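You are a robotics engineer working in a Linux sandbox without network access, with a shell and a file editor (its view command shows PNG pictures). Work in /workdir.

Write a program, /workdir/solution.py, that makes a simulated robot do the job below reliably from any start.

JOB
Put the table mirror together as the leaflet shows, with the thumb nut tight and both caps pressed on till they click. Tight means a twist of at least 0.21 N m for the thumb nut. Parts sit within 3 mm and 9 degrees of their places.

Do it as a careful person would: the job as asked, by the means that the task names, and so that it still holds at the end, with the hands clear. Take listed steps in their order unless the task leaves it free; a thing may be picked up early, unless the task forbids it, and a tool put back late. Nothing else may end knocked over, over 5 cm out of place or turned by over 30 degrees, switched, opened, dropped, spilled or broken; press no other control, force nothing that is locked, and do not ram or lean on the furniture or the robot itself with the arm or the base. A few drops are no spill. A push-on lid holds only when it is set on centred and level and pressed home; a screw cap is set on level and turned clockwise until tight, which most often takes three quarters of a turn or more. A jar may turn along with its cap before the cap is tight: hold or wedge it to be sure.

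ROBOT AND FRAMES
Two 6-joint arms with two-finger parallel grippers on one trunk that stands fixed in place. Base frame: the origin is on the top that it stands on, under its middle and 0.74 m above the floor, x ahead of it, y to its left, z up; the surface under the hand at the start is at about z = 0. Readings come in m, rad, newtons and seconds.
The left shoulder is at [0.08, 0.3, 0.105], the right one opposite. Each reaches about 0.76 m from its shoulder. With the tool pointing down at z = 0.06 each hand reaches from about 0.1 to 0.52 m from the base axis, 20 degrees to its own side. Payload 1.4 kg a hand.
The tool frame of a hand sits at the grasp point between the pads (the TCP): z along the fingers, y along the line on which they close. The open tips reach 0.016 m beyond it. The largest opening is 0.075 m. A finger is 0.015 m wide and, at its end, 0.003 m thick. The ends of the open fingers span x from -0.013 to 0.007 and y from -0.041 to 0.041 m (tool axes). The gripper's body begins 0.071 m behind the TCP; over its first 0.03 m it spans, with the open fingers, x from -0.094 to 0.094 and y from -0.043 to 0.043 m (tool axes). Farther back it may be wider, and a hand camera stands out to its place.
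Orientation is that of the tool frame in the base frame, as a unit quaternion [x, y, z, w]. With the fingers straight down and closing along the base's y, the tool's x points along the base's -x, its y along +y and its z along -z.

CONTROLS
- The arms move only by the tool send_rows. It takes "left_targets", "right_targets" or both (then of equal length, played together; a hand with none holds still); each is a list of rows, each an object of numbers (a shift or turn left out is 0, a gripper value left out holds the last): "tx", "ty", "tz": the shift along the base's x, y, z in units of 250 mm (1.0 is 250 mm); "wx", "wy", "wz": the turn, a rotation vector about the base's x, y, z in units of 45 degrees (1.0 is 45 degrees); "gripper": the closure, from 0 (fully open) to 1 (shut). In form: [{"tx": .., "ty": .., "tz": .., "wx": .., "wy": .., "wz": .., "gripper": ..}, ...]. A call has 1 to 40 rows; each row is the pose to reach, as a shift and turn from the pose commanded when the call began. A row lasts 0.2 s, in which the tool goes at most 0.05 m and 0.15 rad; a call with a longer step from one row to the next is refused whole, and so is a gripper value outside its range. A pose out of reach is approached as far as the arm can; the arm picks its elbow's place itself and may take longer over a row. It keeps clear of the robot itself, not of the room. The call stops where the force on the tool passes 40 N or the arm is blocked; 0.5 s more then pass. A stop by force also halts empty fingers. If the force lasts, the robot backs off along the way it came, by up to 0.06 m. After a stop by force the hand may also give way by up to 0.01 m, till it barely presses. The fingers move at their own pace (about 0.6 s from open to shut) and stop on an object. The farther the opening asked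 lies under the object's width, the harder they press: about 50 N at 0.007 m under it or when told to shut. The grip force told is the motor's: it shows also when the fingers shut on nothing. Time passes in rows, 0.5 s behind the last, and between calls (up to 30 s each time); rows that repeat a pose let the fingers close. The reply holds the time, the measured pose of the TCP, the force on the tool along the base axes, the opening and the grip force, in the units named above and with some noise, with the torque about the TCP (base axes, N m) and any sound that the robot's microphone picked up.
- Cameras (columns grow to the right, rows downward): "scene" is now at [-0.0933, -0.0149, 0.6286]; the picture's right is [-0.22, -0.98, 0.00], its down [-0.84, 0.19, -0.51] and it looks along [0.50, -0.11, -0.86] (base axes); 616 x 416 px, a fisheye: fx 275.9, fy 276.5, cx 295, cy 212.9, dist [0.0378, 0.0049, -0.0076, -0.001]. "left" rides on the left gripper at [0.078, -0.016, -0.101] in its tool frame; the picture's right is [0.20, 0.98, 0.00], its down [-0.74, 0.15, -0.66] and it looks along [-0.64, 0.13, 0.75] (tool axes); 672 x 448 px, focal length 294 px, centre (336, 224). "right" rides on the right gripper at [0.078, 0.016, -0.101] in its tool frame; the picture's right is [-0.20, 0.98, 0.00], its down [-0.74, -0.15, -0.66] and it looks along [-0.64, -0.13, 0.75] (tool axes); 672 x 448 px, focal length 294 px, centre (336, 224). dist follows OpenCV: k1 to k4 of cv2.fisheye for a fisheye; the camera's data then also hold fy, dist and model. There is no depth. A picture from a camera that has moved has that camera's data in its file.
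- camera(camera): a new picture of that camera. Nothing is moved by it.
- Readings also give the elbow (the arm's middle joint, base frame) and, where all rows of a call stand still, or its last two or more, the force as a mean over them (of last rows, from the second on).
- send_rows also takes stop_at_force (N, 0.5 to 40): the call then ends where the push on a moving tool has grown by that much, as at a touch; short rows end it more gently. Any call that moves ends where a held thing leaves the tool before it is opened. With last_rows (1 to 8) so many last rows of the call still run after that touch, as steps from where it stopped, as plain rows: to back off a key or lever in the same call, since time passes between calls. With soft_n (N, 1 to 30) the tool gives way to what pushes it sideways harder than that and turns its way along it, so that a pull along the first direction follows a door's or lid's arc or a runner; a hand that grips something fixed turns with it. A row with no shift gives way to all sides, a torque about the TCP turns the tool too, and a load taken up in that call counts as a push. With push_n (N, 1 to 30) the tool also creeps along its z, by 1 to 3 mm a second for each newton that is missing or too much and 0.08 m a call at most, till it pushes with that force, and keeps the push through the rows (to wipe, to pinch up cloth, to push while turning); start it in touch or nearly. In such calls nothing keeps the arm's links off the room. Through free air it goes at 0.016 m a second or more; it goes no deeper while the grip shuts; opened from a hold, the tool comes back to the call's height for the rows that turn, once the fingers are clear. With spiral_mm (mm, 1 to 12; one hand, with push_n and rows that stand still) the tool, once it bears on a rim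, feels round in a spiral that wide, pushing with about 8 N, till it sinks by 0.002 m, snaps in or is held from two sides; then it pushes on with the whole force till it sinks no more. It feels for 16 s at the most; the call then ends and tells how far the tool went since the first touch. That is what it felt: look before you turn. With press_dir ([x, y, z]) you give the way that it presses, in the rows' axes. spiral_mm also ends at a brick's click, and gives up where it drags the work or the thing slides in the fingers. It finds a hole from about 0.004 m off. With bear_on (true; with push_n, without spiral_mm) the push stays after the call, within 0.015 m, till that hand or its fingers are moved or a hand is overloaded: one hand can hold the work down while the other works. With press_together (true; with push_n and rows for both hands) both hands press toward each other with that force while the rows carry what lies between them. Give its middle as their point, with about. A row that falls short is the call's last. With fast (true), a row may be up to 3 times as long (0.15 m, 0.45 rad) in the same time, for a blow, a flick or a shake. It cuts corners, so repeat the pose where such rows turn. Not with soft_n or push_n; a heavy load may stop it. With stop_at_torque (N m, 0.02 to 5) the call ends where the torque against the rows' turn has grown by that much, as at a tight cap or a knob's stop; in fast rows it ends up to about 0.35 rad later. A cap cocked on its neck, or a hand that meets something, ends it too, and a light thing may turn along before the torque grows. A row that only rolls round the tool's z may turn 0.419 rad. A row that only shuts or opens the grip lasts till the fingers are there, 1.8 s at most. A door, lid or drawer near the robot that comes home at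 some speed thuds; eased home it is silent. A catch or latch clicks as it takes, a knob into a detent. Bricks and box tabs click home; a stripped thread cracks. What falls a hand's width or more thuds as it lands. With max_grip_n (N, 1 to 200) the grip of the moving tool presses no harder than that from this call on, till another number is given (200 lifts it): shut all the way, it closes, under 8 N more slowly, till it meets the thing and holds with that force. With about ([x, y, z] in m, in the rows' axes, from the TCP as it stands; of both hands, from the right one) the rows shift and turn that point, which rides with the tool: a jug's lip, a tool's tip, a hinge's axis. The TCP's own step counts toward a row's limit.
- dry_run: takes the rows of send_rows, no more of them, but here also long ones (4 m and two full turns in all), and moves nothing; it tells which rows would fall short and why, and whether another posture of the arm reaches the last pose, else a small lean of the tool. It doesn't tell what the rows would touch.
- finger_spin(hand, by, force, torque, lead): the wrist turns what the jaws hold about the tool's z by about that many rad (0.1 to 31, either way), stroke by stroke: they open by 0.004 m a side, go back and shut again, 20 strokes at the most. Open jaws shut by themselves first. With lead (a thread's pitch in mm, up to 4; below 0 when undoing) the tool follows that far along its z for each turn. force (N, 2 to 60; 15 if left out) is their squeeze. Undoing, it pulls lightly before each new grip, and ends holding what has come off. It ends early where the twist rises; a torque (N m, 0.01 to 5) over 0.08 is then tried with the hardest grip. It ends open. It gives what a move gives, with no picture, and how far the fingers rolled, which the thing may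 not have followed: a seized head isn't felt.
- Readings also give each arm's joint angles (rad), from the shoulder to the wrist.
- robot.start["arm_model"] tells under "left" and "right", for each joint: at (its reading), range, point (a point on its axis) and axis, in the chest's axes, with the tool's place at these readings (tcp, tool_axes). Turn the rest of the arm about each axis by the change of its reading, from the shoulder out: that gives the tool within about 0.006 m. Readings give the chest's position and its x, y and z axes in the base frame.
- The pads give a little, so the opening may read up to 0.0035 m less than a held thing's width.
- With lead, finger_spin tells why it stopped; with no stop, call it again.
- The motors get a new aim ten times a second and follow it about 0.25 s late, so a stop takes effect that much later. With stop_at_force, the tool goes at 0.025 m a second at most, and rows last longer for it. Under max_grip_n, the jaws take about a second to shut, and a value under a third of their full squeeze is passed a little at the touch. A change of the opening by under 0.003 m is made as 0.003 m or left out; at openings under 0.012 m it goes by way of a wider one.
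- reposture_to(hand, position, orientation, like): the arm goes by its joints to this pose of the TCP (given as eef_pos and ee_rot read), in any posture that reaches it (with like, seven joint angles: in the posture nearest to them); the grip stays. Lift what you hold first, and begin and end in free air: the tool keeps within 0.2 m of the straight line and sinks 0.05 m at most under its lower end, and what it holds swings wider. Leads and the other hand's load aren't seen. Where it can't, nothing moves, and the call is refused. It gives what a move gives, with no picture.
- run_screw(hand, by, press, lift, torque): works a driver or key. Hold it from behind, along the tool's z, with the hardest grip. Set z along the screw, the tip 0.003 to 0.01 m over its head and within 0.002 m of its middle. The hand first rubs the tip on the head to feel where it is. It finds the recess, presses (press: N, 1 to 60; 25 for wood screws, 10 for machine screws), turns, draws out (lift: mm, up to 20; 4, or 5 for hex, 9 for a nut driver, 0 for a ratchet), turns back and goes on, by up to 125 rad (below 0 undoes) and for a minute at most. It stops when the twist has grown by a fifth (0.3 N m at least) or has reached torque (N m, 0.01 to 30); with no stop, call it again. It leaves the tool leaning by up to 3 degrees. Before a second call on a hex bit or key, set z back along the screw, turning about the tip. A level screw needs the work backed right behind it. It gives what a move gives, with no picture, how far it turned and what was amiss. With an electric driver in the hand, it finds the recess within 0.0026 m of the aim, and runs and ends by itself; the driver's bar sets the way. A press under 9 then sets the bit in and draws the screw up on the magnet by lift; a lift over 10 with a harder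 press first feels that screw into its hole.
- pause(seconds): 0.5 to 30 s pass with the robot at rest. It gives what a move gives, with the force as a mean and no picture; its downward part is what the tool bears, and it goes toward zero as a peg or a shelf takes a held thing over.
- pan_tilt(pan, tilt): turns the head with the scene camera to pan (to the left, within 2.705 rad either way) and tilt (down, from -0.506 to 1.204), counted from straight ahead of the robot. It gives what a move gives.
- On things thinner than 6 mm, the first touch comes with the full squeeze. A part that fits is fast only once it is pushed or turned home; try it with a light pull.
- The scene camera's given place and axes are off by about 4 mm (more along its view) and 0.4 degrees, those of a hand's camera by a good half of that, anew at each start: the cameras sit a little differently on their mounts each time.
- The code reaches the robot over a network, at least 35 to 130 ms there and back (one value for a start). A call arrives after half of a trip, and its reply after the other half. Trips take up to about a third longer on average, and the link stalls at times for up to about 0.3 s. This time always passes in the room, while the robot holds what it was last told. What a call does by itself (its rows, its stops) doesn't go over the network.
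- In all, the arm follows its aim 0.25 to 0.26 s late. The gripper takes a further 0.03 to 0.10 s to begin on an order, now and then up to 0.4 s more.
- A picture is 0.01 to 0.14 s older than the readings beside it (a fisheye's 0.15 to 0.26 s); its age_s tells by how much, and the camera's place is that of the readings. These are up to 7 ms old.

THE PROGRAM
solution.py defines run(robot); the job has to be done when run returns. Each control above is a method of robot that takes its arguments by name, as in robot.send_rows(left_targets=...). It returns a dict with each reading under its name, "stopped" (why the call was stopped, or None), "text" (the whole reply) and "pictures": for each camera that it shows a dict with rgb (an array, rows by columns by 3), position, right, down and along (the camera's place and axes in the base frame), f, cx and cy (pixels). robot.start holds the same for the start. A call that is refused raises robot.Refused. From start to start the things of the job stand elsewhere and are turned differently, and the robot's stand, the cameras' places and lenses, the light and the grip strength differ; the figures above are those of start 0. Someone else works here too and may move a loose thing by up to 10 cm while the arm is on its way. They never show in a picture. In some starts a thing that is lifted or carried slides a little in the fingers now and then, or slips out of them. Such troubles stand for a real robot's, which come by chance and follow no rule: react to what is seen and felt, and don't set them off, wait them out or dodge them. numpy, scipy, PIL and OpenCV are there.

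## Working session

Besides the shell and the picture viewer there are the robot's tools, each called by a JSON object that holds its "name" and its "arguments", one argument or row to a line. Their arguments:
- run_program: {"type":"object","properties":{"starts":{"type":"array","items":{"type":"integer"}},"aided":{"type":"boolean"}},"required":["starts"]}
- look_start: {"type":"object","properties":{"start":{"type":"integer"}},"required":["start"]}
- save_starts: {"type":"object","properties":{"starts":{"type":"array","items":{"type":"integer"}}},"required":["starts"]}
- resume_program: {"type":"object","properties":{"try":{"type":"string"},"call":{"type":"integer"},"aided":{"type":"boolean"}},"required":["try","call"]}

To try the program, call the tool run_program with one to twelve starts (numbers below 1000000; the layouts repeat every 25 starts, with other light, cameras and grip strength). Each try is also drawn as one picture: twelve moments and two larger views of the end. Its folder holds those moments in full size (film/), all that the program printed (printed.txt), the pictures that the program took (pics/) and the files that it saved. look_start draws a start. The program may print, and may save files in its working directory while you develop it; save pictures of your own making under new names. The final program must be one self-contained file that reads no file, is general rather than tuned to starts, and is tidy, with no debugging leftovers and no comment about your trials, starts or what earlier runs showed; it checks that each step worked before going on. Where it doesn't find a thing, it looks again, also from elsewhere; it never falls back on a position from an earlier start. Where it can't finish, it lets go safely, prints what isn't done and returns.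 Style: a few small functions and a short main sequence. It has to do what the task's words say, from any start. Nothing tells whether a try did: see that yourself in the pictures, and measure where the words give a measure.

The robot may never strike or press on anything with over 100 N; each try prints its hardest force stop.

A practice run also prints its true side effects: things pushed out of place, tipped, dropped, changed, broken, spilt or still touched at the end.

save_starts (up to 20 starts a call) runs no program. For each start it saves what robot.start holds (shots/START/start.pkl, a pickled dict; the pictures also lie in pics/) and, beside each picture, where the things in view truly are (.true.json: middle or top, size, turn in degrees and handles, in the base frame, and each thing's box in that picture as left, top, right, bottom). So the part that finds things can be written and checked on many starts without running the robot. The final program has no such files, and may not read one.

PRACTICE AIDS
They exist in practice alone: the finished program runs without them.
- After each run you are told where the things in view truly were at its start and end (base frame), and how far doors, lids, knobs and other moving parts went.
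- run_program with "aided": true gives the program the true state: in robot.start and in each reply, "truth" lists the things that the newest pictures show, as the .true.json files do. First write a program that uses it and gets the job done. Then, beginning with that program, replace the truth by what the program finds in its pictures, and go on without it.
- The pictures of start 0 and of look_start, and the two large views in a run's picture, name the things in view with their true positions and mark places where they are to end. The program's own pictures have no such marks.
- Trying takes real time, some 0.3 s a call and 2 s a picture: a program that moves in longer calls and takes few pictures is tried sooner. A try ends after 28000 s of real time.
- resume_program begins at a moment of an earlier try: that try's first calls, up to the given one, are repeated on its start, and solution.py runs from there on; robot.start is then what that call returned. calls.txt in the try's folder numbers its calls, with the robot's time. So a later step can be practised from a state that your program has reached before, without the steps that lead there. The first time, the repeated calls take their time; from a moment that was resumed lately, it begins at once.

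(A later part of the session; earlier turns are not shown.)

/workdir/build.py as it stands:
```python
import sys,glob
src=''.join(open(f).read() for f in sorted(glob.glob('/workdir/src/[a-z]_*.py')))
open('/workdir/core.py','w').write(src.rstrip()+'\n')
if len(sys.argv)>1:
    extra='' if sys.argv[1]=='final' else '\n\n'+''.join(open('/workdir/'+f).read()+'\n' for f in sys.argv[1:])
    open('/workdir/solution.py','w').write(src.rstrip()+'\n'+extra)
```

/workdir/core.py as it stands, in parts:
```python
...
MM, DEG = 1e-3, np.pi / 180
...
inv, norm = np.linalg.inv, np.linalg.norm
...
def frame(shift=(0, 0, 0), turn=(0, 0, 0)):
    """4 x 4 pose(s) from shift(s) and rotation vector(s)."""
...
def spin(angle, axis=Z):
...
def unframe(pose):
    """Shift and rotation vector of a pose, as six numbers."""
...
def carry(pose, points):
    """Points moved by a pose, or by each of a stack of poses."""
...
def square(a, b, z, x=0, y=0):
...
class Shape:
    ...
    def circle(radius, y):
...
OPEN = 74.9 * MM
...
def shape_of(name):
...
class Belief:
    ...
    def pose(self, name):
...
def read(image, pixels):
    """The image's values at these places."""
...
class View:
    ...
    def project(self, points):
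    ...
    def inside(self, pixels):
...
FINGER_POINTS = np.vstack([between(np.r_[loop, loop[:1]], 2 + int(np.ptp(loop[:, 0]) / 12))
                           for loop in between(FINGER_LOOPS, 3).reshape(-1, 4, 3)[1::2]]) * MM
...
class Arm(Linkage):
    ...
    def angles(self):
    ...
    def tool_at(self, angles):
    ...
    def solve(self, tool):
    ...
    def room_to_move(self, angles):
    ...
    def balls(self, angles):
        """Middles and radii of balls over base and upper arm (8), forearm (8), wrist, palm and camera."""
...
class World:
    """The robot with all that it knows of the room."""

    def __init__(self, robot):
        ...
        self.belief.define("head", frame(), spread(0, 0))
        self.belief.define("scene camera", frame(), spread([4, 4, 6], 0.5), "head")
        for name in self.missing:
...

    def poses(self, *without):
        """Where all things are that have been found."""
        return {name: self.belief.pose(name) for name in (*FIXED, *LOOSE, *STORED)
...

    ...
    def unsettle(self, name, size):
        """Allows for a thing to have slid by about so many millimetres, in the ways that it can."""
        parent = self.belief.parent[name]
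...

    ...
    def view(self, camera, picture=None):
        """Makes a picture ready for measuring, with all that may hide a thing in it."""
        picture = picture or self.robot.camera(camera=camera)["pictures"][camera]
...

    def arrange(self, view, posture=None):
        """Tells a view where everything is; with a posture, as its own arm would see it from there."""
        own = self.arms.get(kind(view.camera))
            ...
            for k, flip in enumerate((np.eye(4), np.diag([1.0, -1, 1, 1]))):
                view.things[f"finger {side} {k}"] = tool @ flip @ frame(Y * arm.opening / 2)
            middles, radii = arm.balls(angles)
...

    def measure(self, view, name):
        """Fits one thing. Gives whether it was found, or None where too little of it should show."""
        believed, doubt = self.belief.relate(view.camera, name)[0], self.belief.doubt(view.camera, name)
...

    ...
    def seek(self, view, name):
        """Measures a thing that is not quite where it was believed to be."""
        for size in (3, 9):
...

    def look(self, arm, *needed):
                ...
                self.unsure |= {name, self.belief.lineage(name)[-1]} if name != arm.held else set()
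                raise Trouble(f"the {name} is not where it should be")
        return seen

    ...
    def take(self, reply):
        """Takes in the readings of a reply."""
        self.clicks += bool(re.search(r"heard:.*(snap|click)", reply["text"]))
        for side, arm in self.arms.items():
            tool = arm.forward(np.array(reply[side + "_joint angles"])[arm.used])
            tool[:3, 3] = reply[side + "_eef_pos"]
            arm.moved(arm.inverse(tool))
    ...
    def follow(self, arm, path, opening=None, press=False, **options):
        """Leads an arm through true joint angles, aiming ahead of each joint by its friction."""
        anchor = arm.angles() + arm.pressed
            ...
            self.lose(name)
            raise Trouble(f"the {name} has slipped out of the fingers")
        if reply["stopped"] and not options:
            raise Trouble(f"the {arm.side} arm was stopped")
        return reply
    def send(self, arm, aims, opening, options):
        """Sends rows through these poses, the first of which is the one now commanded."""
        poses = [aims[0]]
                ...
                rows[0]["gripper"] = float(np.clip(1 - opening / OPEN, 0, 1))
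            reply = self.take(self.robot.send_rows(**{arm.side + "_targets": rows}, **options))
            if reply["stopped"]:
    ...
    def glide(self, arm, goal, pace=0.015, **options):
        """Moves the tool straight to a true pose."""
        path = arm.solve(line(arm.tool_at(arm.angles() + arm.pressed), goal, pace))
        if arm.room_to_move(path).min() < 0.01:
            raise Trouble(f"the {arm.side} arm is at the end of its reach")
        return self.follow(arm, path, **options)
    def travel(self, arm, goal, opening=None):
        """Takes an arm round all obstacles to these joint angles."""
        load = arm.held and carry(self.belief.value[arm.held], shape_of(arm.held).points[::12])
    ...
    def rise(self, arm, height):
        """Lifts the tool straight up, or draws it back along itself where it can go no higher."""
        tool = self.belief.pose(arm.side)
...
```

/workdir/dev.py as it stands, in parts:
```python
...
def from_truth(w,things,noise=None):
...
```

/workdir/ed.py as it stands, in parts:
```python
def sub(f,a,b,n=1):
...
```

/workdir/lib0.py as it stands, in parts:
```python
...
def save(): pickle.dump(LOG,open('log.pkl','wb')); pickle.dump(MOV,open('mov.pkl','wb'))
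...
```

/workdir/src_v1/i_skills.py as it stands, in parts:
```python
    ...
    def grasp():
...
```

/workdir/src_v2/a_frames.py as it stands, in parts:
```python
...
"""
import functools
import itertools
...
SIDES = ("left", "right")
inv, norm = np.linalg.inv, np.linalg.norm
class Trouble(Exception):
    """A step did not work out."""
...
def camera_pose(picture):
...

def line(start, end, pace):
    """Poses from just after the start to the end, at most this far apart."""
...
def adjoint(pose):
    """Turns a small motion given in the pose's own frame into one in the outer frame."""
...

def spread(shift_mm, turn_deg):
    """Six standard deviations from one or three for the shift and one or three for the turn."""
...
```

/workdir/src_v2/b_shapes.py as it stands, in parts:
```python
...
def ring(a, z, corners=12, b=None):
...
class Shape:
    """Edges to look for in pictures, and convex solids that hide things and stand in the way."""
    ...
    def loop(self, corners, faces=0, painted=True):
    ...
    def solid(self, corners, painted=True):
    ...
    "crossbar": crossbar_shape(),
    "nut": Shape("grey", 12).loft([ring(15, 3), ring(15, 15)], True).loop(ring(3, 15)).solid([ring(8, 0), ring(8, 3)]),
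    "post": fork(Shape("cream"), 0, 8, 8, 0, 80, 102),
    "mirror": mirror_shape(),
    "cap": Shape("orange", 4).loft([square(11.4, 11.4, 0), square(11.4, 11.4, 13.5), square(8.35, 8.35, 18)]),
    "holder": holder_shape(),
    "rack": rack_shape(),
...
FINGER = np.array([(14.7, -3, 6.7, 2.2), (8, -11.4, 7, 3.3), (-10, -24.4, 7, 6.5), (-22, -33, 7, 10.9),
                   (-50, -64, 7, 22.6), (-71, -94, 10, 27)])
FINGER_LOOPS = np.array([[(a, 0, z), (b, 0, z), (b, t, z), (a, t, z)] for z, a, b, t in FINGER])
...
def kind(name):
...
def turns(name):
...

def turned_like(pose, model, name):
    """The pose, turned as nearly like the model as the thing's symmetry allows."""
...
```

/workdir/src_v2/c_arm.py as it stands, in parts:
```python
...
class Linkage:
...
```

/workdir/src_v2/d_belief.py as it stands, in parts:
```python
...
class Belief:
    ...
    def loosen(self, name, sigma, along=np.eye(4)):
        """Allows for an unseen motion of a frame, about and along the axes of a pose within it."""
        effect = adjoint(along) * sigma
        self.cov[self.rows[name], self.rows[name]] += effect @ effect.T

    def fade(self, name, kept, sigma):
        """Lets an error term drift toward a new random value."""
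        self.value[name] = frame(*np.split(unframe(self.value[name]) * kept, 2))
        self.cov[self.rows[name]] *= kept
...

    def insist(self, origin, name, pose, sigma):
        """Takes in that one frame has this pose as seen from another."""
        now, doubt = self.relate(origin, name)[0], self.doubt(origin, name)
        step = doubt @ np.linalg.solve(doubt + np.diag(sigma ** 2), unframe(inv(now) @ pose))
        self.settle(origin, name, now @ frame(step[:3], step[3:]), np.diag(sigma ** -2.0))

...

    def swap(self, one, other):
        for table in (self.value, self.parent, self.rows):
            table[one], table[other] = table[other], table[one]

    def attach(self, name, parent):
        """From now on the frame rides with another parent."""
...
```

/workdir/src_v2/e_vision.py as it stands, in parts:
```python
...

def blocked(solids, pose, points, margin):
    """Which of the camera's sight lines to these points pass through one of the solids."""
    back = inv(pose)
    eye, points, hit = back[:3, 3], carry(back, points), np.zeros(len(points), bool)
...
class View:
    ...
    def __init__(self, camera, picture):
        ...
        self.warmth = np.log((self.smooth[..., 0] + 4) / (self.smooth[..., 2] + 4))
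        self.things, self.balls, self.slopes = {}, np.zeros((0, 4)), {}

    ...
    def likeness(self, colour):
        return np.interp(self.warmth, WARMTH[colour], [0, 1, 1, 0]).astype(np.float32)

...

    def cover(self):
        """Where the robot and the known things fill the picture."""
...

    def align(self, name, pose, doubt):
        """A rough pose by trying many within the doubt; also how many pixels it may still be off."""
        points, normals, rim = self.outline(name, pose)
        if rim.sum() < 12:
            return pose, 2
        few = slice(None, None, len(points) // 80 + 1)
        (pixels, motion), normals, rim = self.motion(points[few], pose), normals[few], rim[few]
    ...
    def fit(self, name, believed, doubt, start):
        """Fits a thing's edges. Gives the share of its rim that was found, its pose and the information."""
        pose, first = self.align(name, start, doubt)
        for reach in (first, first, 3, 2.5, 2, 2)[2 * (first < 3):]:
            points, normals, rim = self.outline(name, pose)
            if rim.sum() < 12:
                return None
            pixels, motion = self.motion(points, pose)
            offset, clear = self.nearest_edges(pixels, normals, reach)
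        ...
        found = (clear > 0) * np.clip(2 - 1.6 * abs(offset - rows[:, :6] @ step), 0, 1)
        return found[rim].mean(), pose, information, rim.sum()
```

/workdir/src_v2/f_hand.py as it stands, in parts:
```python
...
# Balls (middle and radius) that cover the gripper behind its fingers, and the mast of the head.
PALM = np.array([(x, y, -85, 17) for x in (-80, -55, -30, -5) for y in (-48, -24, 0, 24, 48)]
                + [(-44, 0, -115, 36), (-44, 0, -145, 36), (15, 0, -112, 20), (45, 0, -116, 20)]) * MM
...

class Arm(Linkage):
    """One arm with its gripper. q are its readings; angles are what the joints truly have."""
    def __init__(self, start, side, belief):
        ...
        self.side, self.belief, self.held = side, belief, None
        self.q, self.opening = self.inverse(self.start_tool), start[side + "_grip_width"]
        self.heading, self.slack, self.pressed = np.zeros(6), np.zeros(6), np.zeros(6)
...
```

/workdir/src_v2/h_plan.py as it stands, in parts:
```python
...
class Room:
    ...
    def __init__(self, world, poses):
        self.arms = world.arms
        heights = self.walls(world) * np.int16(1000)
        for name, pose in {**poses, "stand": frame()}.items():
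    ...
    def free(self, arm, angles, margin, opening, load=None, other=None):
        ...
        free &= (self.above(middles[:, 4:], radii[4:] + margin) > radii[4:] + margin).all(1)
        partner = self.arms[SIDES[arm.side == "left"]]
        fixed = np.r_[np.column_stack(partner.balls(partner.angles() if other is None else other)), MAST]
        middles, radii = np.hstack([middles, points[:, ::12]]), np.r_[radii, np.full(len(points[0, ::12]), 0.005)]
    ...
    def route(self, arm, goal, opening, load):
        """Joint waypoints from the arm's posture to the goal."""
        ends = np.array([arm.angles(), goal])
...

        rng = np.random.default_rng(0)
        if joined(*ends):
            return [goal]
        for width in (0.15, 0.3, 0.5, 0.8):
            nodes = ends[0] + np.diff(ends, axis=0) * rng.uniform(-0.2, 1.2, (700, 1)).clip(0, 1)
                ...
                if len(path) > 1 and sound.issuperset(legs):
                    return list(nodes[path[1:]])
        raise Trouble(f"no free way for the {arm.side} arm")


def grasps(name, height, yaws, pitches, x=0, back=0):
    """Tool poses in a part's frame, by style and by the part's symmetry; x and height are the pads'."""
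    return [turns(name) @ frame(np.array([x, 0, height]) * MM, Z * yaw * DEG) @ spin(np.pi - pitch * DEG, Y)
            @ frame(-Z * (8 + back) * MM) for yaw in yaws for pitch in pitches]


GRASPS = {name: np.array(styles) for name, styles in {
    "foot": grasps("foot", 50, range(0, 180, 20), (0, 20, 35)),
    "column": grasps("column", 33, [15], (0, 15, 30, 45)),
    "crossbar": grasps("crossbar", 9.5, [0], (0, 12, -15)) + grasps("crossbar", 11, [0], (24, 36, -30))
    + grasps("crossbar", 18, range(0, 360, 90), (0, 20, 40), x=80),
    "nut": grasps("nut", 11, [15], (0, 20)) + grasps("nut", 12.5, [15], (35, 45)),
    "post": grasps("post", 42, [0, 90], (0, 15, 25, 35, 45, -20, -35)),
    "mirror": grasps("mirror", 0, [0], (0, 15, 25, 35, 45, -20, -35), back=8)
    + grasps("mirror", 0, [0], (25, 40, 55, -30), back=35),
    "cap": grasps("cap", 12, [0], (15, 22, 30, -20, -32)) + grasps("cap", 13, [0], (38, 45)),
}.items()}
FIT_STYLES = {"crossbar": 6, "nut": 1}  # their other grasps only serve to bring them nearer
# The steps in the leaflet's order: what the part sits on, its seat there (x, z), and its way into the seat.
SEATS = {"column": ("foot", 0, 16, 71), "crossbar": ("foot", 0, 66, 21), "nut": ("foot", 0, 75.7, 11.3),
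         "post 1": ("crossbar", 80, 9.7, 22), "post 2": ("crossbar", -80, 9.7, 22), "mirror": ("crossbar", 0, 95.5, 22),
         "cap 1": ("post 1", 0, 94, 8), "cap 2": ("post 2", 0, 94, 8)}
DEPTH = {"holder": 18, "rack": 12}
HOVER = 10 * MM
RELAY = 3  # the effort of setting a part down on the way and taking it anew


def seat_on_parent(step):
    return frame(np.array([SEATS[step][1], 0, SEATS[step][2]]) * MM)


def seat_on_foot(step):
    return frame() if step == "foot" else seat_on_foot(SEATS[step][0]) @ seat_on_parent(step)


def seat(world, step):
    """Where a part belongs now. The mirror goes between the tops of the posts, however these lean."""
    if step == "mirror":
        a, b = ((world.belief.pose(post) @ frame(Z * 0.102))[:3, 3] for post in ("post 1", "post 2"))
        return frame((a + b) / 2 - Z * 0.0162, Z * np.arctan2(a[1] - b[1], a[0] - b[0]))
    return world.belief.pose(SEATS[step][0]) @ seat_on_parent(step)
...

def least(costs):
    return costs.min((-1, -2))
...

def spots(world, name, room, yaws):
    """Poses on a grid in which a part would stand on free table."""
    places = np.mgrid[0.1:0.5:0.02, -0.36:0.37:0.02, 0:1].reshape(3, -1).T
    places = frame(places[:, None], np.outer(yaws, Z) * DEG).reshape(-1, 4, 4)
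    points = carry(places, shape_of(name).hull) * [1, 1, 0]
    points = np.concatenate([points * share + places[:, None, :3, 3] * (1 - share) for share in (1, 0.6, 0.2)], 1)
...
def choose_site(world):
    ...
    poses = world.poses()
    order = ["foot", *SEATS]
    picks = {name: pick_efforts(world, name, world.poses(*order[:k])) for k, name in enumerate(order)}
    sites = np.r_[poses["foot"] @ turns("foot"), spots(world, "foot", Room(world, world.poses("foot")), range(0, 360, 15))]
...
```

```bash
cd /workdir; python build.py; cat > t_far2.py <<'E'
import sys,json
import core
from core import *
exec(open('dev.py').read())
L=json.load(open('layouts.json'))
for s,name,gone in ((12,'nut',['column','crossbar','foot']),(14,'cap 2',['column','crossbar','foot','nut','mirror','post 1','post 2','cap 1'])):
    st=pickle.load(open(f'shots/{s}/start.pkl','rb'))
    class R: start=st
    w=World(R); from_truth(w,L[str(s)]); poses=w.poses(name,*gone); P=w.belief.pose(name); print(s,unframe(P))
    from scipy.spatial import cKDTree
    trees={n:cKDTree(carry(T,shape_of(n).points)) for n,T in poses.items()}
    for side,arm in w.arms.items():
      res=[]
      for roll in (0,-10,10,-20,20,-30,30):
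        for pitch in (-40,-30,-20,0,10,20,25,30,35,40,45,50):
            yaws=np.arange(-180,180,5)*DEG
            T=frame(P[:3,3]+Z*0.013,np.outer(yaws,Z))@spin(np.pi-pitch*DEG,Y)@spin(roll*DEG,X)@frame(-Z*0.008)
            q=arm.solve(T); lee=arm.room_to_move(q)
            for k in np.flatnonzero(lee>0.02):
                m,r=arm.balls(q[k]); f=carry(T[k],np.vstack([(FINGER_POINTS+Y*0.021)*[1,sg,1] for sg in(-1,1)]))
                gaps={n:min((t.query(m[4:])[0]-r[4:]).min(),t.query(f)[0].min()) for n,t in trees.items()}
                gaps['table']=min((m[17:,2]-r[17:]).min(),f[:,2].min()+0.003)
                n=min(gaps,key=gaps.get); res.append((round(gaps[n]*1e3,1),n,roll,pitch,round(yaws[k]/DEG),round(lee[k],2)))
      print(side,sorted(res)[::-1][:12])
E
timeout 250 python t_far2.py
```

```text
12 [ 0.63 -0.19  0.   -0.   -0.   -1.73]
left []
right [(np.float64(0.7), 'rack', -10, -40, 140, np.float64(0.06)), (np.float64(-0.0), 'table', 30, 35, 5, np.float64(0.21)), (np.float64(-0.2), 'table', 30, 30, 15, np.float64(0.3)), (np.float64(-0.9), 'mirror', 30, 40, 0, np.float64(0.33)), (np.float64(-1.0), 'rack', 20, 45, -20, np.float64(0.13)), (np.float64(-1.0), 'leaflet', 0, -40, 125, np.float64(0.09)), (np.float64(-2.0), 'rack', 10, -40, 115, np.float64(0.35)), (np.float64(-2.5), 'mirror', 30, 35, 10, np.float64(0.43)), (np.float64(-2.9), 'mirror', 30, 30, 20, np.float64(0.47)), (np.float64(-3.5), 'rack', 0, -30, 130, np.float64(0.14)), (np.float64(-3.7), 'rack', 30, 25, 20, np.float64(0.08)), (np.float64(-4.3), 'rack', 0, -40, 130, np.float64(0.15))]
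14 [ 0.72 -0.27  0.    0.    0.    1.13]
left []
right [(np.float64(5.9), 'table', -10, 45, -35, np.float64(0.08)), (np.float64(3.2), 'table', -20, 45, -40, np.float64(0.46)), (np.float64(3.2), 'table', -20, 45, -45, np.float64(0.42)), (np.float64(3.2), 'table', -20, 45, -50, np.float64(0.36)), (np.float64(3.2), 'table', -20, 45, -55, np.float64(0.26)), (np.float64(3.2), 'table', -20, 45, -60, np.float64(0.06)), (np.float64(3.0), 'table', 20, 40, 30, np.float64(0.16)), (np.float64(3.0), 'table', 20, 40, 25, np.float64(0.07)), (np.float64(3.0), 'table', -20, 40, -45, np.float64(0.16)), (np.float64(3.0), 'table', -20, 40, -50, np.float64(0.05)), (np.float64(2.2), 'rack', 10, 45, 15, np.float64(0.3)), (np.float64(1.8), 'table', 20, 45, 30, np.float64(0.48))]
```

```bash
cd /workdir; cat > t_palm.py <<'E'
from core import *
exec(open('dev.py').read())
ims=[]
for s in (0,3,7,12):
    st=pickle.load(open(f'shots/{s}/start.pkl','rb'))
    class R: start=st
    w=World(R); v=w.view('scene',st['pictures']['scene']); sc=5
    im=cv2.resize(v.rgb.astype(np.uint8),None,fx=sc,fy=sc,interpolation=cv2.INTER_CUBIC); im=(255*(im/255)**0.6).astype(np.uint8)
    for side,arm in w.arms.items():
        T=inv(v.pose)@arm.tool_at(arm.angles()); im2=im.copy()
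        for box,col in((square(47,43,-71,-47)*MM,(0,255,0)),(square(47,65,-71,-47)*MM,(255,0,0)),(square(47,43,-101,-47)*MM,(0,255,255))):
            cv2.polylines(im2,[np.int32((v.project(carry(T,box))+.5)*sc)],True,col,1)
        for sg in(-1,1):
            for p in v.project(carry(T,(FINGER_POINTS+Y*OPEN/2)*[1,sg,1])): cv2.circle(im2,tuple(np.int32((p+.5)*sc)),1,(255,255,0),-1)
        c=np.int32(v.project(carry(T,np.array([[-.04,0,-.08]])))[0]*sc)
        if v.inside(c/sc): ims.append(np.pad(im2,((300,300),(300,300),(0,0)))[c[1]+50:c[1]+550,c[0]+50:c[0]+550])
ims=ims[:6]+[ims[0]*0]*(6-len(ims))
Image.fromarray(np.vstack([np.hstack(ims[:3]),np.hstack(ims[3:6])])).save('/tmp/a.png')
E
python t_palm.py
```

```text
(no output)
```

View /tmp/a.png

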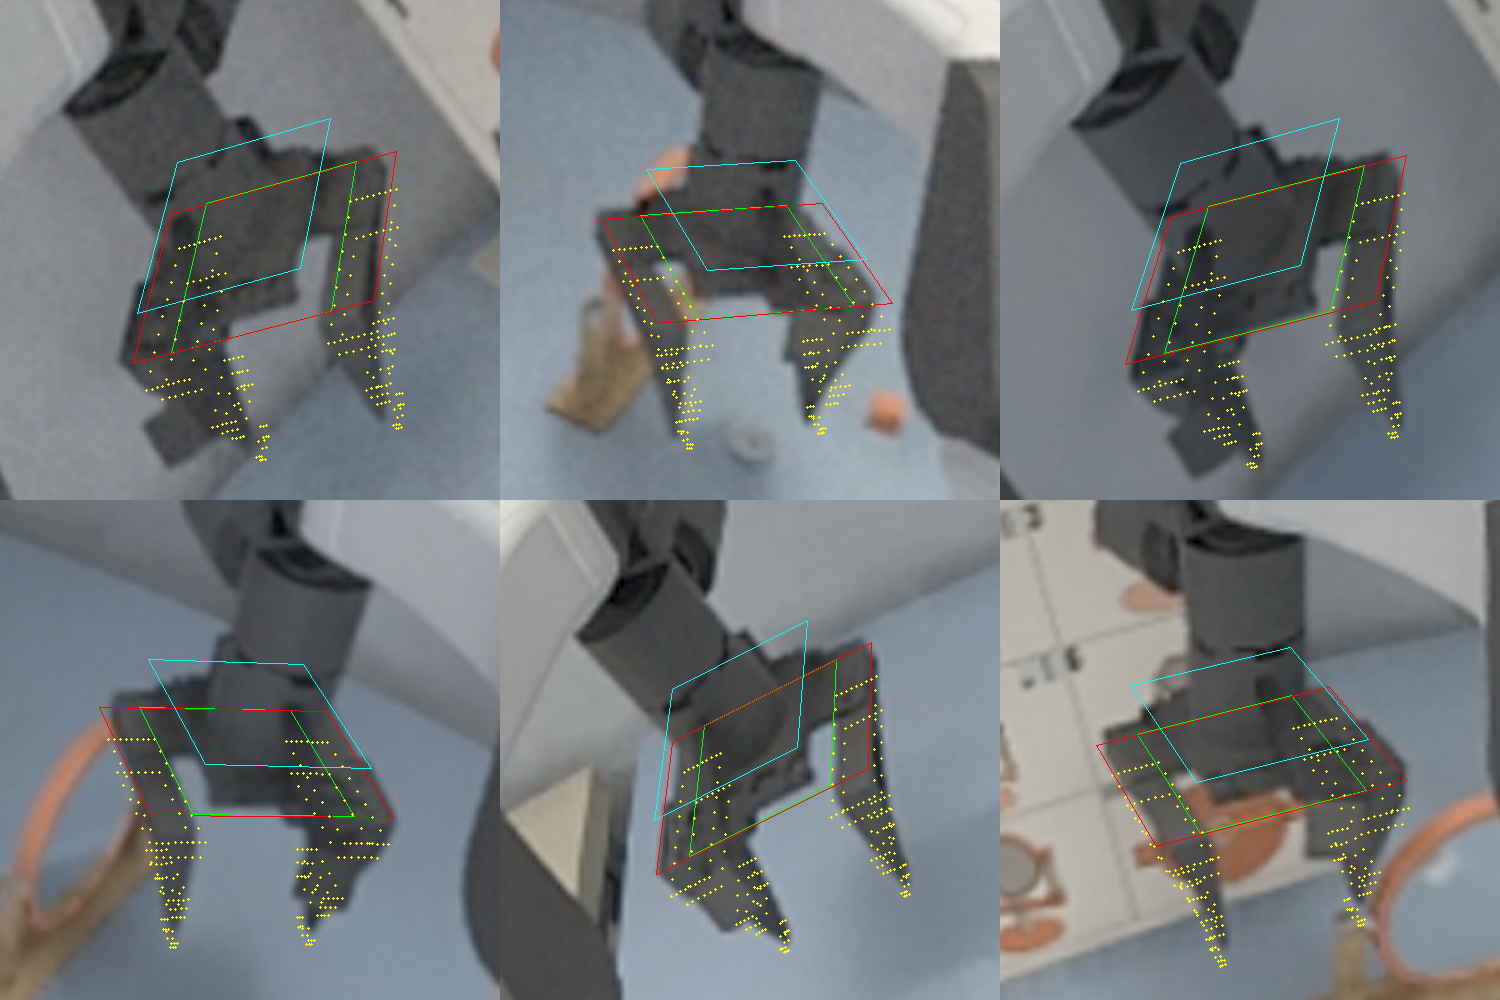

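```bash
cd /workdir; python - <<'E'
from ed import sub
# frames
sub('a_frames.py','''def line(start, end, pace):''','''def level(pose):
    """The room's axes at a pose's origin, as seen from that pose."""
    return inv(pose) @ frame(pose[:3, 3])


def line(start, end, pace):''')
# shapes
sub('b_shapes.py','''    "nut": Shape("grey", 12).loft([ring(15, 3), ring(15, 15)], True).loop(ring(3, 15)).solid([ring(8, 0), ring(8, 3)]),''',
'''    "nut": Shape("grey", 12).loft([ring(15, 3), ring(15, 15)], True).loop(ring(3, 15))
    .loft([ring(8, 0), ring(8, 3)], True, painted=False),''')
sub('b_shapes.py','''square(8.35, 8.35, 18)]),''','''square(8.35, 8.35, 18)])
    .loop(square(8.5, 8.5, 0)),''')
sub('b_shapes.py','''(-50, -64, 7, 22.6), (-71, -94, 10, 27)])''','''(-50, -64, 7, 22.6), (-71, -94, 10, 27), (-88, -94, 10, 27)])''')
sub('b_shapes.py','''def turned_like(pose, model, name):''','''def resting(name, tip=0, yaw=0):
    """Pose of a thing that touches the table round the origin, tipped by so many degrees toward a direction."""
    turn = spin(tip * DEG, spin(yaw * DEG)[:3, 1])
    points = carry(turn, shape_of(name).points)
    return frame(-np.r_[(points.min(0) + points.max(0))[:2] / 2, points[:, 2].min()]) @ turn


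def turned_like(pose, model, name):''')
sub('f_hand.py','for y in (-48, -24, 0, 24, 48)]','for y in (-27, -9, 9, 27)]')
sub('d_belief.py','''    def fade(self, name, kept, sigma):
        """Lets an error term drift toward a new random value."""
        self.value[name] = frame(*np.split(unframe(self.value[name]) * kept, 2))''','''    def fade(self, name, kept, sigma, home=np.eye(4)):
        """Lets a frame drift toward a new random pose within its play."""
        self.value[name] = home @ frame(*np.split(unframe(inv(home) @ self.value[name]) * kept, 2))''')
sub('d_belief.py','''    def insist(self, origin, name, pose, sigma):
        """Takes in that one frame has this pose as seen from another."""
        now, doubt = self.relate(origin, name)[0], self.doubt(origin, name)
        step = doubt @ np.linalg.solve(doubt + np.diag(sigma ** 2), unframe(inv(now) @ pose))
        self.settle(origin, name, now @ frame(step[:3], step[3:]), np.diag(sigma ** -2.0))''','''    def insist(self, origin, name, pose, sigma, along=np.eye(4)):
        """Takes in that one frame has this pose as seen from another."""
        now, doubt, noise = self.relate(origin, name)[0], self.doubt(origin, name), covariance(sigma, along)
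        step = doubt @ np.linalg.solve(doubt + noise, unframe(inv(now) @ pose))
        self.settle(origin, name, now @ frame(step[:3], step[3:]), inv(noise))''')
sub('d_belief.py','''        effect = adjoint(along) * sigma
        self.cov[self.rows[name], self.rows[name]] += effect @ effect.T''','''        self.cov[self.rows[name], self.rows[name]] += covariance(sigma, along)''')
sub('a_frames.py','''def spread(shift_mm, turn_deg):''','''def covariance(sigma, along):
    """The covariance of a small motion whose standard deviations refer to the axes of a pose."""
    effect = adjoint(along) * sigma
    return effect @ effect.T


def spread(shift_mm, turn_deg):''')
sub('d_belief.py','''    def swap(self, one, other):
        for table in (self.value, self.parent, self.rows):
            table[one], table[other] = table[other], table[one]

''','')
sub('e_vision.py','''    def cover(self):''','''    def presence(self, name):
        """How much of what should show of a thing has its colour; 1 if hardly any of it should show."""
        shape = shape_of(name)
        points = carry(self.things[name], shape.paint[::len(shape.paint) // 300 + 1])
        points = points[self.visible(points, name, self.things[name])]
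        return read(self.likeness(shape.colour), self.project(points)).mean() if len(points) > 15 else 1

    def cover(self):''')
sub('e_vision.py','''        """Fits a thing's edges. Gives the share of its rim that was found, its pose and the information."""
        pose, first = self.align(name, start, doubt)
        for reach in (first, first, 3, 2.5, 2, 2)[2 * (first < 3):]:
            points, normals, rim = self.outline(name, pose)
            if rim.sum() < 12:
                return None
''','''        """Fits a thing's edges to the picture, or gives None if hardly any of them should show."""
        pose, drawn, (points, normals, rim) = start, start, self.outline(name, start)
        if rim.sum() < 12:
            return None
        pose, first = self.align(name, start, doubt, points, normals, rim)
        for reach in (first, first, 3, 2.5, 2, 2)[2 * (first < 3):]:
            if abs(self.project(carry(pose, points)) - self.project(carry(drawn, points))).max() > 1.5:
                drawn, (points, normals, rim) = pose, self.outline(name, pose)
            if rim.sum() < 12:
                return None
''')
sub('e_vision.py','pose, drawn, (points, normals, rim) = start, start, self','drawn, (points, normals, rim) = start, self')
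sub('e_vision.py','''        return found[rim].mean(), pose, information, rim.sum()''','''        return Fit(pose, information, found[rim].mean(), rim.sum(), np.sum(found - 0.4))''')
sub('e_vision.py','''    def align(self, name, pose, doubt):
        """A rough pose by trying many within the doubt; also how many pixels it may still be off."""
        points, normals, rim = self.outline(name, pose)
        if rim.sum() < 12:
            return pose, 2
''','''    def align(self, name, pose, doubt, points, normals, rim):
        """A rough pose by trying many within the doubt; also how many pixels it may still be off."""
''')
sub('e_vision.py','''        return np.interp(self.warmth, WARMTH[colour], [0, 1, 1, 0]).astype(np.float32)''','''        if colour not in self.colours:
            self.colours[colour] = np.interp(self.warmth, WARMTH[colour], [0, 1, 1, 0]).astype(np.float32)
        return self.colours[colour]''')
sub('e_vision.py','self.things, self.balls, self.slopes = {}, np.zeros((0, 4)), {}','self.things, self.balls, self.slopes, self.colours = {}, np.zeros((0, 4)), {}, {}')
sub('e_vision.py','''

def blocked(''','''# Of the points on a thing's rim: the share that lies on an edge, and their count. Evidence counts all its edges.
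Fit = collections.namedtuple("Fit", "pose information share count evidence")


def blocked(''')
sub('a_frames.py','import functools','import collections\nimport functools')
E
cat > src/g_world.py <<'E'
# ---------------------------------------------------------------- the world

LOOSE = ("foot", "crossbar", "column", "cap 1", "cap 2", "nut")
FIXED = ("leaflet", "rack", "holder")
STORED = {"post 1": ("holder", frame([0.033, 0, 0.008])), "post 2": ("holder", frame([-0.033, 0, 0.008])),
          "mirror": ("rack", frame(Z * 0.08))}
WIDTH = {"foot": 10, "column": 25.5, "crossbar": 23, "nut": 29, "post": 16, "mirror": 12.6, "cap": 22.8}
IN_STAND, SEATED = spread([0.6, 0.4, 0.3], [1, 0.6, 0.7]), spread([0.5, 0.5, 1.2], [1.5, 1.5, 2.5])
ON_TABLE = spread([3, 3, 0.1], [0.1, 0.1, 3])
PADS = frame(Z * 8 * MM)
PARK = np.array([0, -0.6, 1.75, 1.45, np.pi / 2, 0])
ABSENT = 0.3  # a thing is gone if less than this share of it shows in its colour


class World:
    """The robot with all that it knows of the room."""

    def __init__(self, robot):
        self.robot, self.belief, self.rng = robot, Belief(), np.random.default_rng(0)
        self.arms = {side: Arm(robot.start, side, self.belief) for side in SIDES}
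        self.missing, self.unsure, self.handled, self.done = set(LOOSE + FIXED), set(), set(), set()
        self.places = [arm.start_tool[:3, 3] for arm in self.arms.values()] + [(-0.1, 0.35, 0), (-0.1, -0.35, 0)]
        self.tints, self.plays, self.clicks, self.setbacks = {}, {}, 0, 0
        self.belief.define("head", frame(), spread(0, 0))
        self.belief.define("scene camera", frame(), spread([4, 4, 6], 0.5), "head")
        for name in FIXED + LOOSE:
            self.put(name, frame())
        for name, (stand, pose) in STORED.items():
            self.mount(name, stand, pose)

    def poses(self, *without):
        """Where all things are that have been found."""
        return {name: self.belief.pose(name) for name in (*FIXED, *LOOSE, *STORED)
                if name not in without and self.missing.isdisjoint(self.belief.lineage(name))}

    def offset(self, name, goal):
        return unframe(inv(goal) @ self.belief.pose(name))

    def holder(self):
        return next((arm for arm in self.arms.values() if arm.held), None)

    def partner(self, arm):
        return self.arms[SIDES[arm.side == "left"]]

    def put(self, name, pose, sigma=ON_TABLE):
        """Enters a thing as resting on the table."""
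        self.belief.define(name, pose, spread(0, 0))
        self.belief.loosen(name, sigma, level(pose))

    def mount(self, name, parent, pose):
        """Enters a thing as sitting on another, with some play."""
        self.plays[name] = IN_STAND if parent in FIXED else SEATED, pose
        self.belief.define(name, pose, self.plays[name][0], parent)

    def lose(self, name):
        self.put(name, self.belief.pose(name))
        self.missing.add(name)
        self.unsure.discard(name)
        if not any(name in self.belief.lineage(step)[1:] for step in self.done):
            self.done.discard(name)

    def unsettle(self, name, size):
        """Allows for a thing to have slid by about so many millimetres, in the ways that it can."""
        belief, parent, upright = self.belief, self.belief.parent[name], level(self.belief.pose(name))
        if parent in self.arms:
            belief.loosen(name, size * spread([0, 0, 1.5], 0), upright)
            belief.loosen(name, size * spread([0.25, 0.03, 0.25], [0.1, 0.5, 0.1]), inv(belief.value[name]) @ PADS)
        elif parent:
            belief.fade(name, 1 / (1 + size ** 2), *self.plays[name])
        else:
            belief.loosen(name, size * spread([1, 1, 0], [0, 0, 1.5]), upright)

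    def jostle(self, size):
        """Allows for the foot to have been pushed, and for the posts on it to have shifted in their play."""
        for name in {"foot", "post 1", "post 2"} & self.done:
            self.unsettle(name, size)

    # ------------------------------------------------------------ seeing

    def view(self, camera, picture=None):
        """Makes a picture ready for measuring, with all that may hide a thing in it."""
        picture = picture or self.robot.camera(camera=camera)["pictures"][camera]
        belief, view = self.belief, View(camera + " camera", picture)
        told = camera_pose(picture)
        if camera == "scene" and norm(unframe(inv(told) @ belief.value["head"])) > 2e-3:
            belief.define("head", told, spread(1, 0.15))
        self.arrange(view)
        if camera not in self.tints:
            table = np.mgrid[0.1:0.55:0.01, -0.35:0.35:0.01, 0:1].reshape(3, -1).T
            table = carry(inv(view.pose), table)
            self.tints[camera] = np.percentile(read(view.warmth, view.project(table[view.visible(table)])), 30)
        view.warmth -= self.tints[camera]
        return view

    def arrange(self, view, posture=None):
        """Tells a view where everything is; with a posture, as its own arm would see it from there."""
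        own = self.arms.get(kind(view.camera))
        view.pose = self.belief.pose(view.camera) if posture is None else own.tool_at(posture) @ own.mount
        back = inv(view.pose)
        view.things = {name: back @ pose for name, pose in {**self.poses(), "stand": frame()}.items()}
        view.balls = np.c_[carry(back, MAST[:, :3]), MAST[:, 3]]
        for side, arm in self.arms.items():
            angles = posture if arm is own and posture is not None else arm.angles()
            tool = view.things["palm " + side] = back @ arm.tool_at(angles)
            for k, flip in enumerate((np.eye(4), np.diag([1.0, -1, 1, 1]))):
                view.things[f"finger {side} {k}"] = tool @ flip @ frame(Y * arm.opening / 2)
            middles, radii = arm.balls(angles)
            view.balls = np.r_[view.balls, np.c_[carry(back, middles), radii][:14 if arm is own else None]]

    def measure(self, view, name):
        """Fits one thing. Gives whether it was found, or None where too little of it should show."""
        believed, doubt = self.belief.relate(view.camera, name)[0], self.belief.doubt(view.camera, name)
        swing = np.sqrt(doubt[5, 5])
        fits = [view.fit(name, believed, doubt, believed @ spin(k * swing))
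                for k in ((0, -1, 1) if swing > 6 * DEG else (0,))]
        fit = max(filter(None, fits), key=lambda fit: fit.share, default=None)
        if fit and fit.share > 0.62 + 3 / fit.count:
            self.belief.settle(view.camera, name, fit.pose, fit.information)
            self.arrange(view)
            return True
        return False if fit and fit.count > 25 else None

    def measure_all(self, view):
        """Measures the things that are near enough, the most telling first. The fitted mirror swings too freely."""
        distance = {name: norm(view.things[name][:3, 3]) for name in self.poses("leaflet", *self.done & {"mirror"})}
        names = [name for name in distance if distance[name] < max(0.4, 1.6 * view.pose[2, 3])]
        names.sort(key=lambda name: -len(shape_of(name).paint) / distance[name] ** 2)
        return {name: self.measure(view, name) for name in names}

    def seek(self, view, name):
        """Measures a thing that is not quite where it was believed to be."""
        belief = self.belief
        before = dict(belief.value), belief.cov.copy()
        for size in (3, 9, 20) if belief.parent[name] in self.arms else (3, 9):
            for other in set(belief.lineage(name)) & {*LOOSE, *STORED}:
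                self.unsettle(other, size)
            if self.measure(view, name):
                return True
        belief.value, belief.cov = before
        return False

    def look(self, arm, *needed):
        """Measures with a hand's camera. Gives for each thing whether it was found; some must not be gone."""
        view = self.view(arm.side)
        seen = self.measure_all(view)
        for name in needed:
            if seen.get(name) is False:
                seen[name] = self.seek(view, name)
            if not seen.get(name) and name != arm.held and view.presence(name) < ABSENT:
                self.unsure |= set(self.belief.lineage(name)) & {name, "foot"}
                raise Trouble(f"the {name} is not where it should be")
        return seen

    # ------------------------------------------------------------ moving

    def take(self, reply):
        """Takes in the readings of a reply."""
        self.clicks += bool(re.search(r"heard:.*(snap|click)", reply["text"]))
        for side, arm in self.arms.items():
            tool = arm.forward(np.array(reply[side + "_joint angles"])[arm.used])
            tool[:3, 3] = reply[side + "_eef_pos"]
            arm.moved(arm.inverse(tool))
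            arm.opening = reply[side + "_grip_width"]
        return reply

    def command(self, arm, rows, **options):
        """Sends rows to one arm, and makes sure that it still has what it held."""
        reply = self.take(self.robot.send_rows(**{arm.side + "_targets": rows}, **options))
        if reply["stopped"] or "push_n" in options:
            arm.heading, arm.pressed = np.zeros(6), np.zeros(6)
        if arm.held and arm.opening < 0.4 * WIDTH[kind(arm.held)] * MM:
            name, arm.held = arm.held, None
            self.lose(name)
            raise Trouble(f"the {name} has slipped out of the fingers")
        if reply["stopped"] and not options:
            raise Trouble(f"the {arm.side} arm was stopped")
        return reply

    def grip(self, arm, opening):
        self.command(arm, [{"gripper": closure(opening)}] * 3)

    def send(self, arm, aims, opening, options):
        """Sends rows through these poses, the first of which is the one now commanded."""
        poses = [aims[0]]
        for aim in aims[1:]:
            poses += list(line(poses[-1], aim, 0.045))
        poses += poses[-1:] * 2
        for first in range(0, len(poses) - 1, 40):
            origin, rows = poses[first], []
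            for pose in poses[first + 1:first + 41]:
                row = np.r_[(pose - origin)[:3, 3] / 0.25, unframe(pose @ inv(origin))[3:] / (45 * DEG)]
                rows.append(dict(zip(("tx", "ty", "tz", "wx", "wy", "wz"), row.tolist())))
            if opening is not None:
                rows[0]["gripper"] = closure(opening)
            reply = self.command(arm, rows, **options)
            if reply["stopped"]:
                break
        return reply

    def follow(self, arm, path, opening=None, press=False, **options):
        """Leads an arm through true joint angles, aiming ahead of each joint by its friction."""
        anchor = arm.angles() + arm.pressed
        path, headings = np.r_[[anchor], path], [arm.heading]
        for angles in path[1:]:
            turned = (abs(angles - anchor) > 5e-4) | ((angles - anchor) * headings[-1] > 0)
            headings.append(np.where(turned, np.sign(angles - anchor), headings[-1]))
            anchor = np.where(turned, angles, anchor)
        slack = self.belief.value[arm.side + " slack"]
        aims = path - arm.bend(path) + slack * (arm.slack - headings) + arm.friction(path) * headings
        reply = self.send(arm, arm.forward(np.clip(aims, *(arm.limits + [0.004, -0.004]).T)), opening, options)
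        arm.slack = np.where(abs(np.diff(path, axis=0)).sum(0) > 0.02, headings[-1], arm.slack)
        if not reply["stopped"]:
            if not (press or arm.pressed.any()) and abs(path - path[0]).max() < 0.2:
                overshoot = (arm.angles() - path[-1]) * headings[-1] * (headings[-1] * arm.heading < 0)
                arm.drag *= 1 - np.clip(0.2 * overshoot / arm.friction(path[-1]), -0.2, 0.2)
            arm.heading, arm.pressed = headings[-1], (path[-1] - arm.angles()) * press
        return reply

    def glide(self, arm, goal, pace=0.015, **options):
        """Moves the tool straight to a true pose."""
        path = arm.solve(line(arm.tool_at(arm.angles() + arm.pressed), goal, pace))
        if arm.room_to_move(path).min() < 0.01:
            raise Trouble(f"the {arm.side} arm is at the end of its reach")
        return self.follow(arm, path, **options)

    def rise(self, arm, height):
        """Lifts the tool straight up, or draws it back along itself where it can go no higher."""
        tool = self.belief.pose(arm.side)
        goals = frame(Z * height) @ tool, tool @ frame(-Z * height)
        self.glide(arm, goals[int(arm.room_to_move(arm.solve(goals[0])) < 0.02)])

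    def travel(self, arm, goal, opening=None):
        """Takes an arm round all obstacles to these joint angles."""
        load = arm.held and carry(self.belief.value[arm.held], shape_of(arm.held).points[::12])
        room, widths = Room(self, self.poses(arm.held)), list({arm.opening, opening or arm.opening})
        stops = room.route(arm, goal, widths, load)
        if not stops:
            self.rise(arm, 0.03)
            stops = room.route(arm, goal, widths, load)
        if not stops:
            raise Trouble(f"no free way for the {arm.side} arm")
        path = []
        for a, b in zip(stops, stops[1:]):
            path += list(np.linspace(a, b, int(norm((b - a) * REACH) / 0.03) + 2)[1:]) + [b]
        if arm.held:
            self.unsettle(arm.held, 3)
        self.follow(arm, path, opening)

    def park(self, *arms):
        for arm in arms or self.arms.values():
            if norm(arm.angles() - PARK) > 0.1:
                if not arm.held and arm.opening < 0.032:
                    self.grip(arm, arm.opening + 0.02)
                self.travel(arm, PARK, None if arm.held else OPEN)


E
python - <<'E'
import sys; sys.path.insert(0,'/workdir')
from ed import sub
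sub('f_hand.py','''class Arm(Linkage):''','''def closure(opening):
    return float(np.clip(1 - opening / OPEN, 0, 1))


class Arm(Linkage):''')
sub('h_plan.py','''        """Joint waypoints from the arm's posture to the goal."""''','''        """Joint waypoints from the arm's posture to the goal, or None."""''')
sub('h_plan.py','''            return [goal]
''','''            return list(ends)
''')
sub('h_plan.py','''                    return list(nodes[path[1:]])
        raise Trouble(f"no free way for the {arm.side} arm")
''','''                    return list(nodes[path])
        return None
''')
sub('h_plan.py','''        self.arms = world.arms
''','''        self.world = world
''')
sub('h_plan.py','''        partner = self.arms[SIDES[arm.side == "left"]]
''','''        partner = self.world.partner(arm)
''')
sub('h_plan.py','''        rng = np.random.default_rng(0)
        if joined''','''        rng = self.world.rng
        if joined''')
s=open('/workdir/src/h_plan.py').read()
a=s.index('def grasps('); b=s.index('def least(')
s=s[:a]+'''def grasps(name, height, yaws, pitches, x=0, back=0):
    """Tool poses in a part's frame, by style and by the part's symmetry; x and height are the pads'."""
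    return [turns(name) @ frame(np.array([x, 0, height]) * MM, Z * yaw * DEG) @ spin(np.pi - pitch * DEG, Y)
            @ frame(-Z * (8 + back) * MM) for yaw in yaws for pitch in pitches]


def askew(styles):
    """The same grasps with the pads at a slant, for tight corners. The part swings square as they close."""
    return [style @ PADS @ frame(turn=np.array([roll, 0, twist]) * DEG) @ inv(PADS)
            for style in styles for roll in (-20, -10, 0, 10, 20) for twist in (-12, 0, 12)]


# The grasps in which a part can be fitted, and those that only serve to bring it nearer or to right it.
FITTING = {
    "foot": grasps("foot", 50, range(0, 180, 20), (0, 20, 35)),
    "column": grasps("column", 33, [15], (0, 15, 30, 45)),
    "crossbar": grasps("crossbar", 9.5, [0], (0, 12, -15)) + grasps("crossbar", 11, [0], (24, 36, -30)),
    "nut": grasps("nut", 11, [15], [0]),
    "post": grasps("post", 42, [0, 90], (0, 15, 25, 35, 45, -20, -35)),
    "mirror": grasps("mirror", 0, [0], (0, 15, 25, 35, 45, -20, -35), back=8)
    + grasps("mirror", 0, [0], (25, 40, 55, -30), back=35),
    "cap": grasps("cap", 12, [0], (15, 22, 30, -20, -32)) + grasps("cap", 13, [0], (38, 45)),
}
STEEP = [sign * pitch for pitch in (50, 70, 90, 140, 160, 180) for sign in (1, -1)]
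MAKESHIFT = {
    "foot": [],
    "column": grasps("column", 30, [15], STEEP[:6], back=3) + askew(grasps("column", 33, [15], (45, -40))),
    "crossbar": grasps("crossbar", 18, range(0, 360, 90), (0, 20, 40), x=80) + grasps("crossbar", 18, [90], STEEP, 80, 3),
    "nut": grasps("nut", 11, [15], [20]) + grasps("nut", 6, [15], STEEP, back=3)
    + askew(grasps("nut", 12.5, [15], (35, 45, -35))),
    "post": grasps("post", 48, [0, 90], STEEP[:6], back=3),
    "mirror": [],
    "cap": grasps("cap", 10, [0], STEEP, back=3) + askew(grasps("cap", 13, [0], (35, 45, -35))),
}
GRASPS = {name: np.array(FITTING[name] + MAKESHIFT[name]) for name in FITTING}
# How a part can rest on the table: tipped by so many degrees toward a direction; and how much further
# it may be tipped when it is let go.
RESTS = {"foot": ([(0, 0)], 0), "column": ([(0, 15), (90, 15)], 10), "crossbar": ([(0, 90), (90, 90), (180, 90)], 15),
         "nut": ([(0, 15), (90, 15), (180, 15)], 15), "post": ([(0, 0), (90, 0), (90, 90)], 0), "mirror": ([], 0),
         "cap": ([(0, 0), (90, 0), (180, 0)], 15)}
# The steps in the leaflet's order: what the part sits on, its seat there (x, z), and its way into the seat.
SEATS = {"column": ("foot", 0, 16, 71), "crossbar": ("foot", 0, 66, 21), "nut": ("foot", 0, 75.7, 11.3),
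         "post 1": ("crossbar", 80, 9.7, 22), "post 2": ("crossbar", -80, 9.7, 22), "mirror": ("crossbar", 0, 95.5, 22),
         "cap 1": ("post 1", 0, 94, 8), "cap 2": ("post 2", 0, 94, 8)}
STEPS = ("foot", *SEATS)
DEPTH = {"holder": 18, "rack": 12}
HOVER = 10 * MM
RELAY = 3  # the effort of setting a part down on the way and taking it anew


def seat_on_parent(step):
    return frame(np.array([SEATS[step][1], 0, SEATS[step][2]]) * MM)


def seat_on_foot(step):
    return frame() if step == "foot" else seat_on_foot(SEATS[step][0]) @ seat_on_parent(step)


def seat(world, step):
    """Where a part belongs now. The mirror goes between the tops of the posts, however these lean."""
    if step == "mirror":
        a, b = ((world.belief.pose(post) @ frame(Z * 0.102))[:3, 3] for post in ("post 1", "post 2"))
        return frame((a + b) / 2 - Z * 0.0162, Z * np.arctan2(a[1] - b[1], a[0] - b[0]))
    return world.belief.pose(SEATS[step][0]) @ seat_on_parent(step)


def lift_for(world, name):
    """How far a part must rise to be clear of what it stands on or in."""
    parent = world.belief.parent[name]
    return (0 if parent is None else DEPTH.get(parent) or SEATS[name][3]) * MM + HOVER


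def gape(name):
    """How far the fingers open beside a part."""
    return (WIDTH[kind(name)] + 20) * MM


def effort(arm, tools, lift, room=None, name=None):
    """How awkward it is to hold the tool at these poses and straight above; infinite where it can't be."""
    costs, fine = np.full(tools.shape[:-2], np.inf), (tools[..., 2, 2] < -0.5) & (abs(tools[..., 2, 1]) < 0.4)
    if not fine.any():
        return costs
    tools = tools[fine]
    low, high = arm.solve(tools), arm.solve(frame(Z * lift) @ tools)
    leeway = np.minimum(arm.room_to_move(low), arm.room_to_move(high))
    cost = np.where(leeway > 0.05, 0.08 / np.clip(leeway - 0.03, 0.01, 0.4), np.inf)
    cost += 1.5 * norm(tools[:, :2, 3] - arm.pivots[0, :2], axis=-1)
    cost += 1.5 * (1 + tools[:, 2, 2]) + 0.3 * (tools[:, 2, 0] > 0.1) + 2 * abs(tools[:, 2, 1])
    for margin, penalty in ((0, np.inf), (3 * MM, 1)) if room else ():
        live, openings = np.isfinite(cost), (WIDTH[kind(name)] * MM, gape(name))
        if live.any():
            cost[live] += np.where(room.free(arm, low[live], margin, openings, other=PARK)
                                   & room.free(arm, high[live], margin, openings[0], other=PARK), 0, penalty)
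    costs[fine] = cost
    return costs


def efforts(world, name, poses, lift, room=None, seating=False):
    """Effort of holding a part at these poses, by arm and style of grasp. A cap is seated across the mirror."""
    styles, count = GRASPS[kind(name)][:, ::1 + (seating and kind(name) == "cap")], len(FITTING[kind(name)])
    costs = np.full(poses.shape[:-2] + (2, len(styles)), np.inf)
    for group in (slice(count), slice(count, count if seating else None)):
        if np.isinf(costs).all():
            tools = poses[..., None, None, :, :] @ styles[group]
            costs[..., group] = np.stack([effort(arm, tools, lift, room, name).min(-1) for arm in world.arms.values()], -2)
    return costs + 2 * RELAY * np.maximum(0, np.arccos(np.clip(-styles[:, 0, 2, 2], -1, 1)) - 1)


def seat_efforts(world, step, seats, room=None):
    return efforts(world, step, seats, SEATS[step][3] * MM + HOVER, room, seating=True)


def pick_efforts(world, name, poses):
    """The same for taking a part from among things at these poses."""
    room = Room(world, {other: pose for other, pose in poses.items() if other != name})
    return efforts(world, name, poses[name], lift_for(world, name), room)


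'''+s[b:]
s=s.replace('''def spots(world, name, room, yaws):
    """Poses on a grid in which a part would stand on free table."""''','''def spots(world, name, room, yaws, rest=np.eye(4)):
    """Places on a grid at which a part would rest on free table."""''')
s=s.replace("points = carry(places, shape_of(name).hull) * [1, 1, 0]","points = carry(places @ rest, shape_of(name).hull) * [1, 1, 0]")
s=s.replace('''    order = ["foot", *SEATS]
    picks = {name: pick_efforts(world, name, world.poses(*order[:k])) for k, name in enumerate(order)}''','''    picks = {name: pick_efforts(world, name, world.poses(*STEPS[:k])) for k, name in enumerate(STEPS)}''')
open('/workdir/src/h_plan.py','w').write(s)
E
```

```text
(no output)
```

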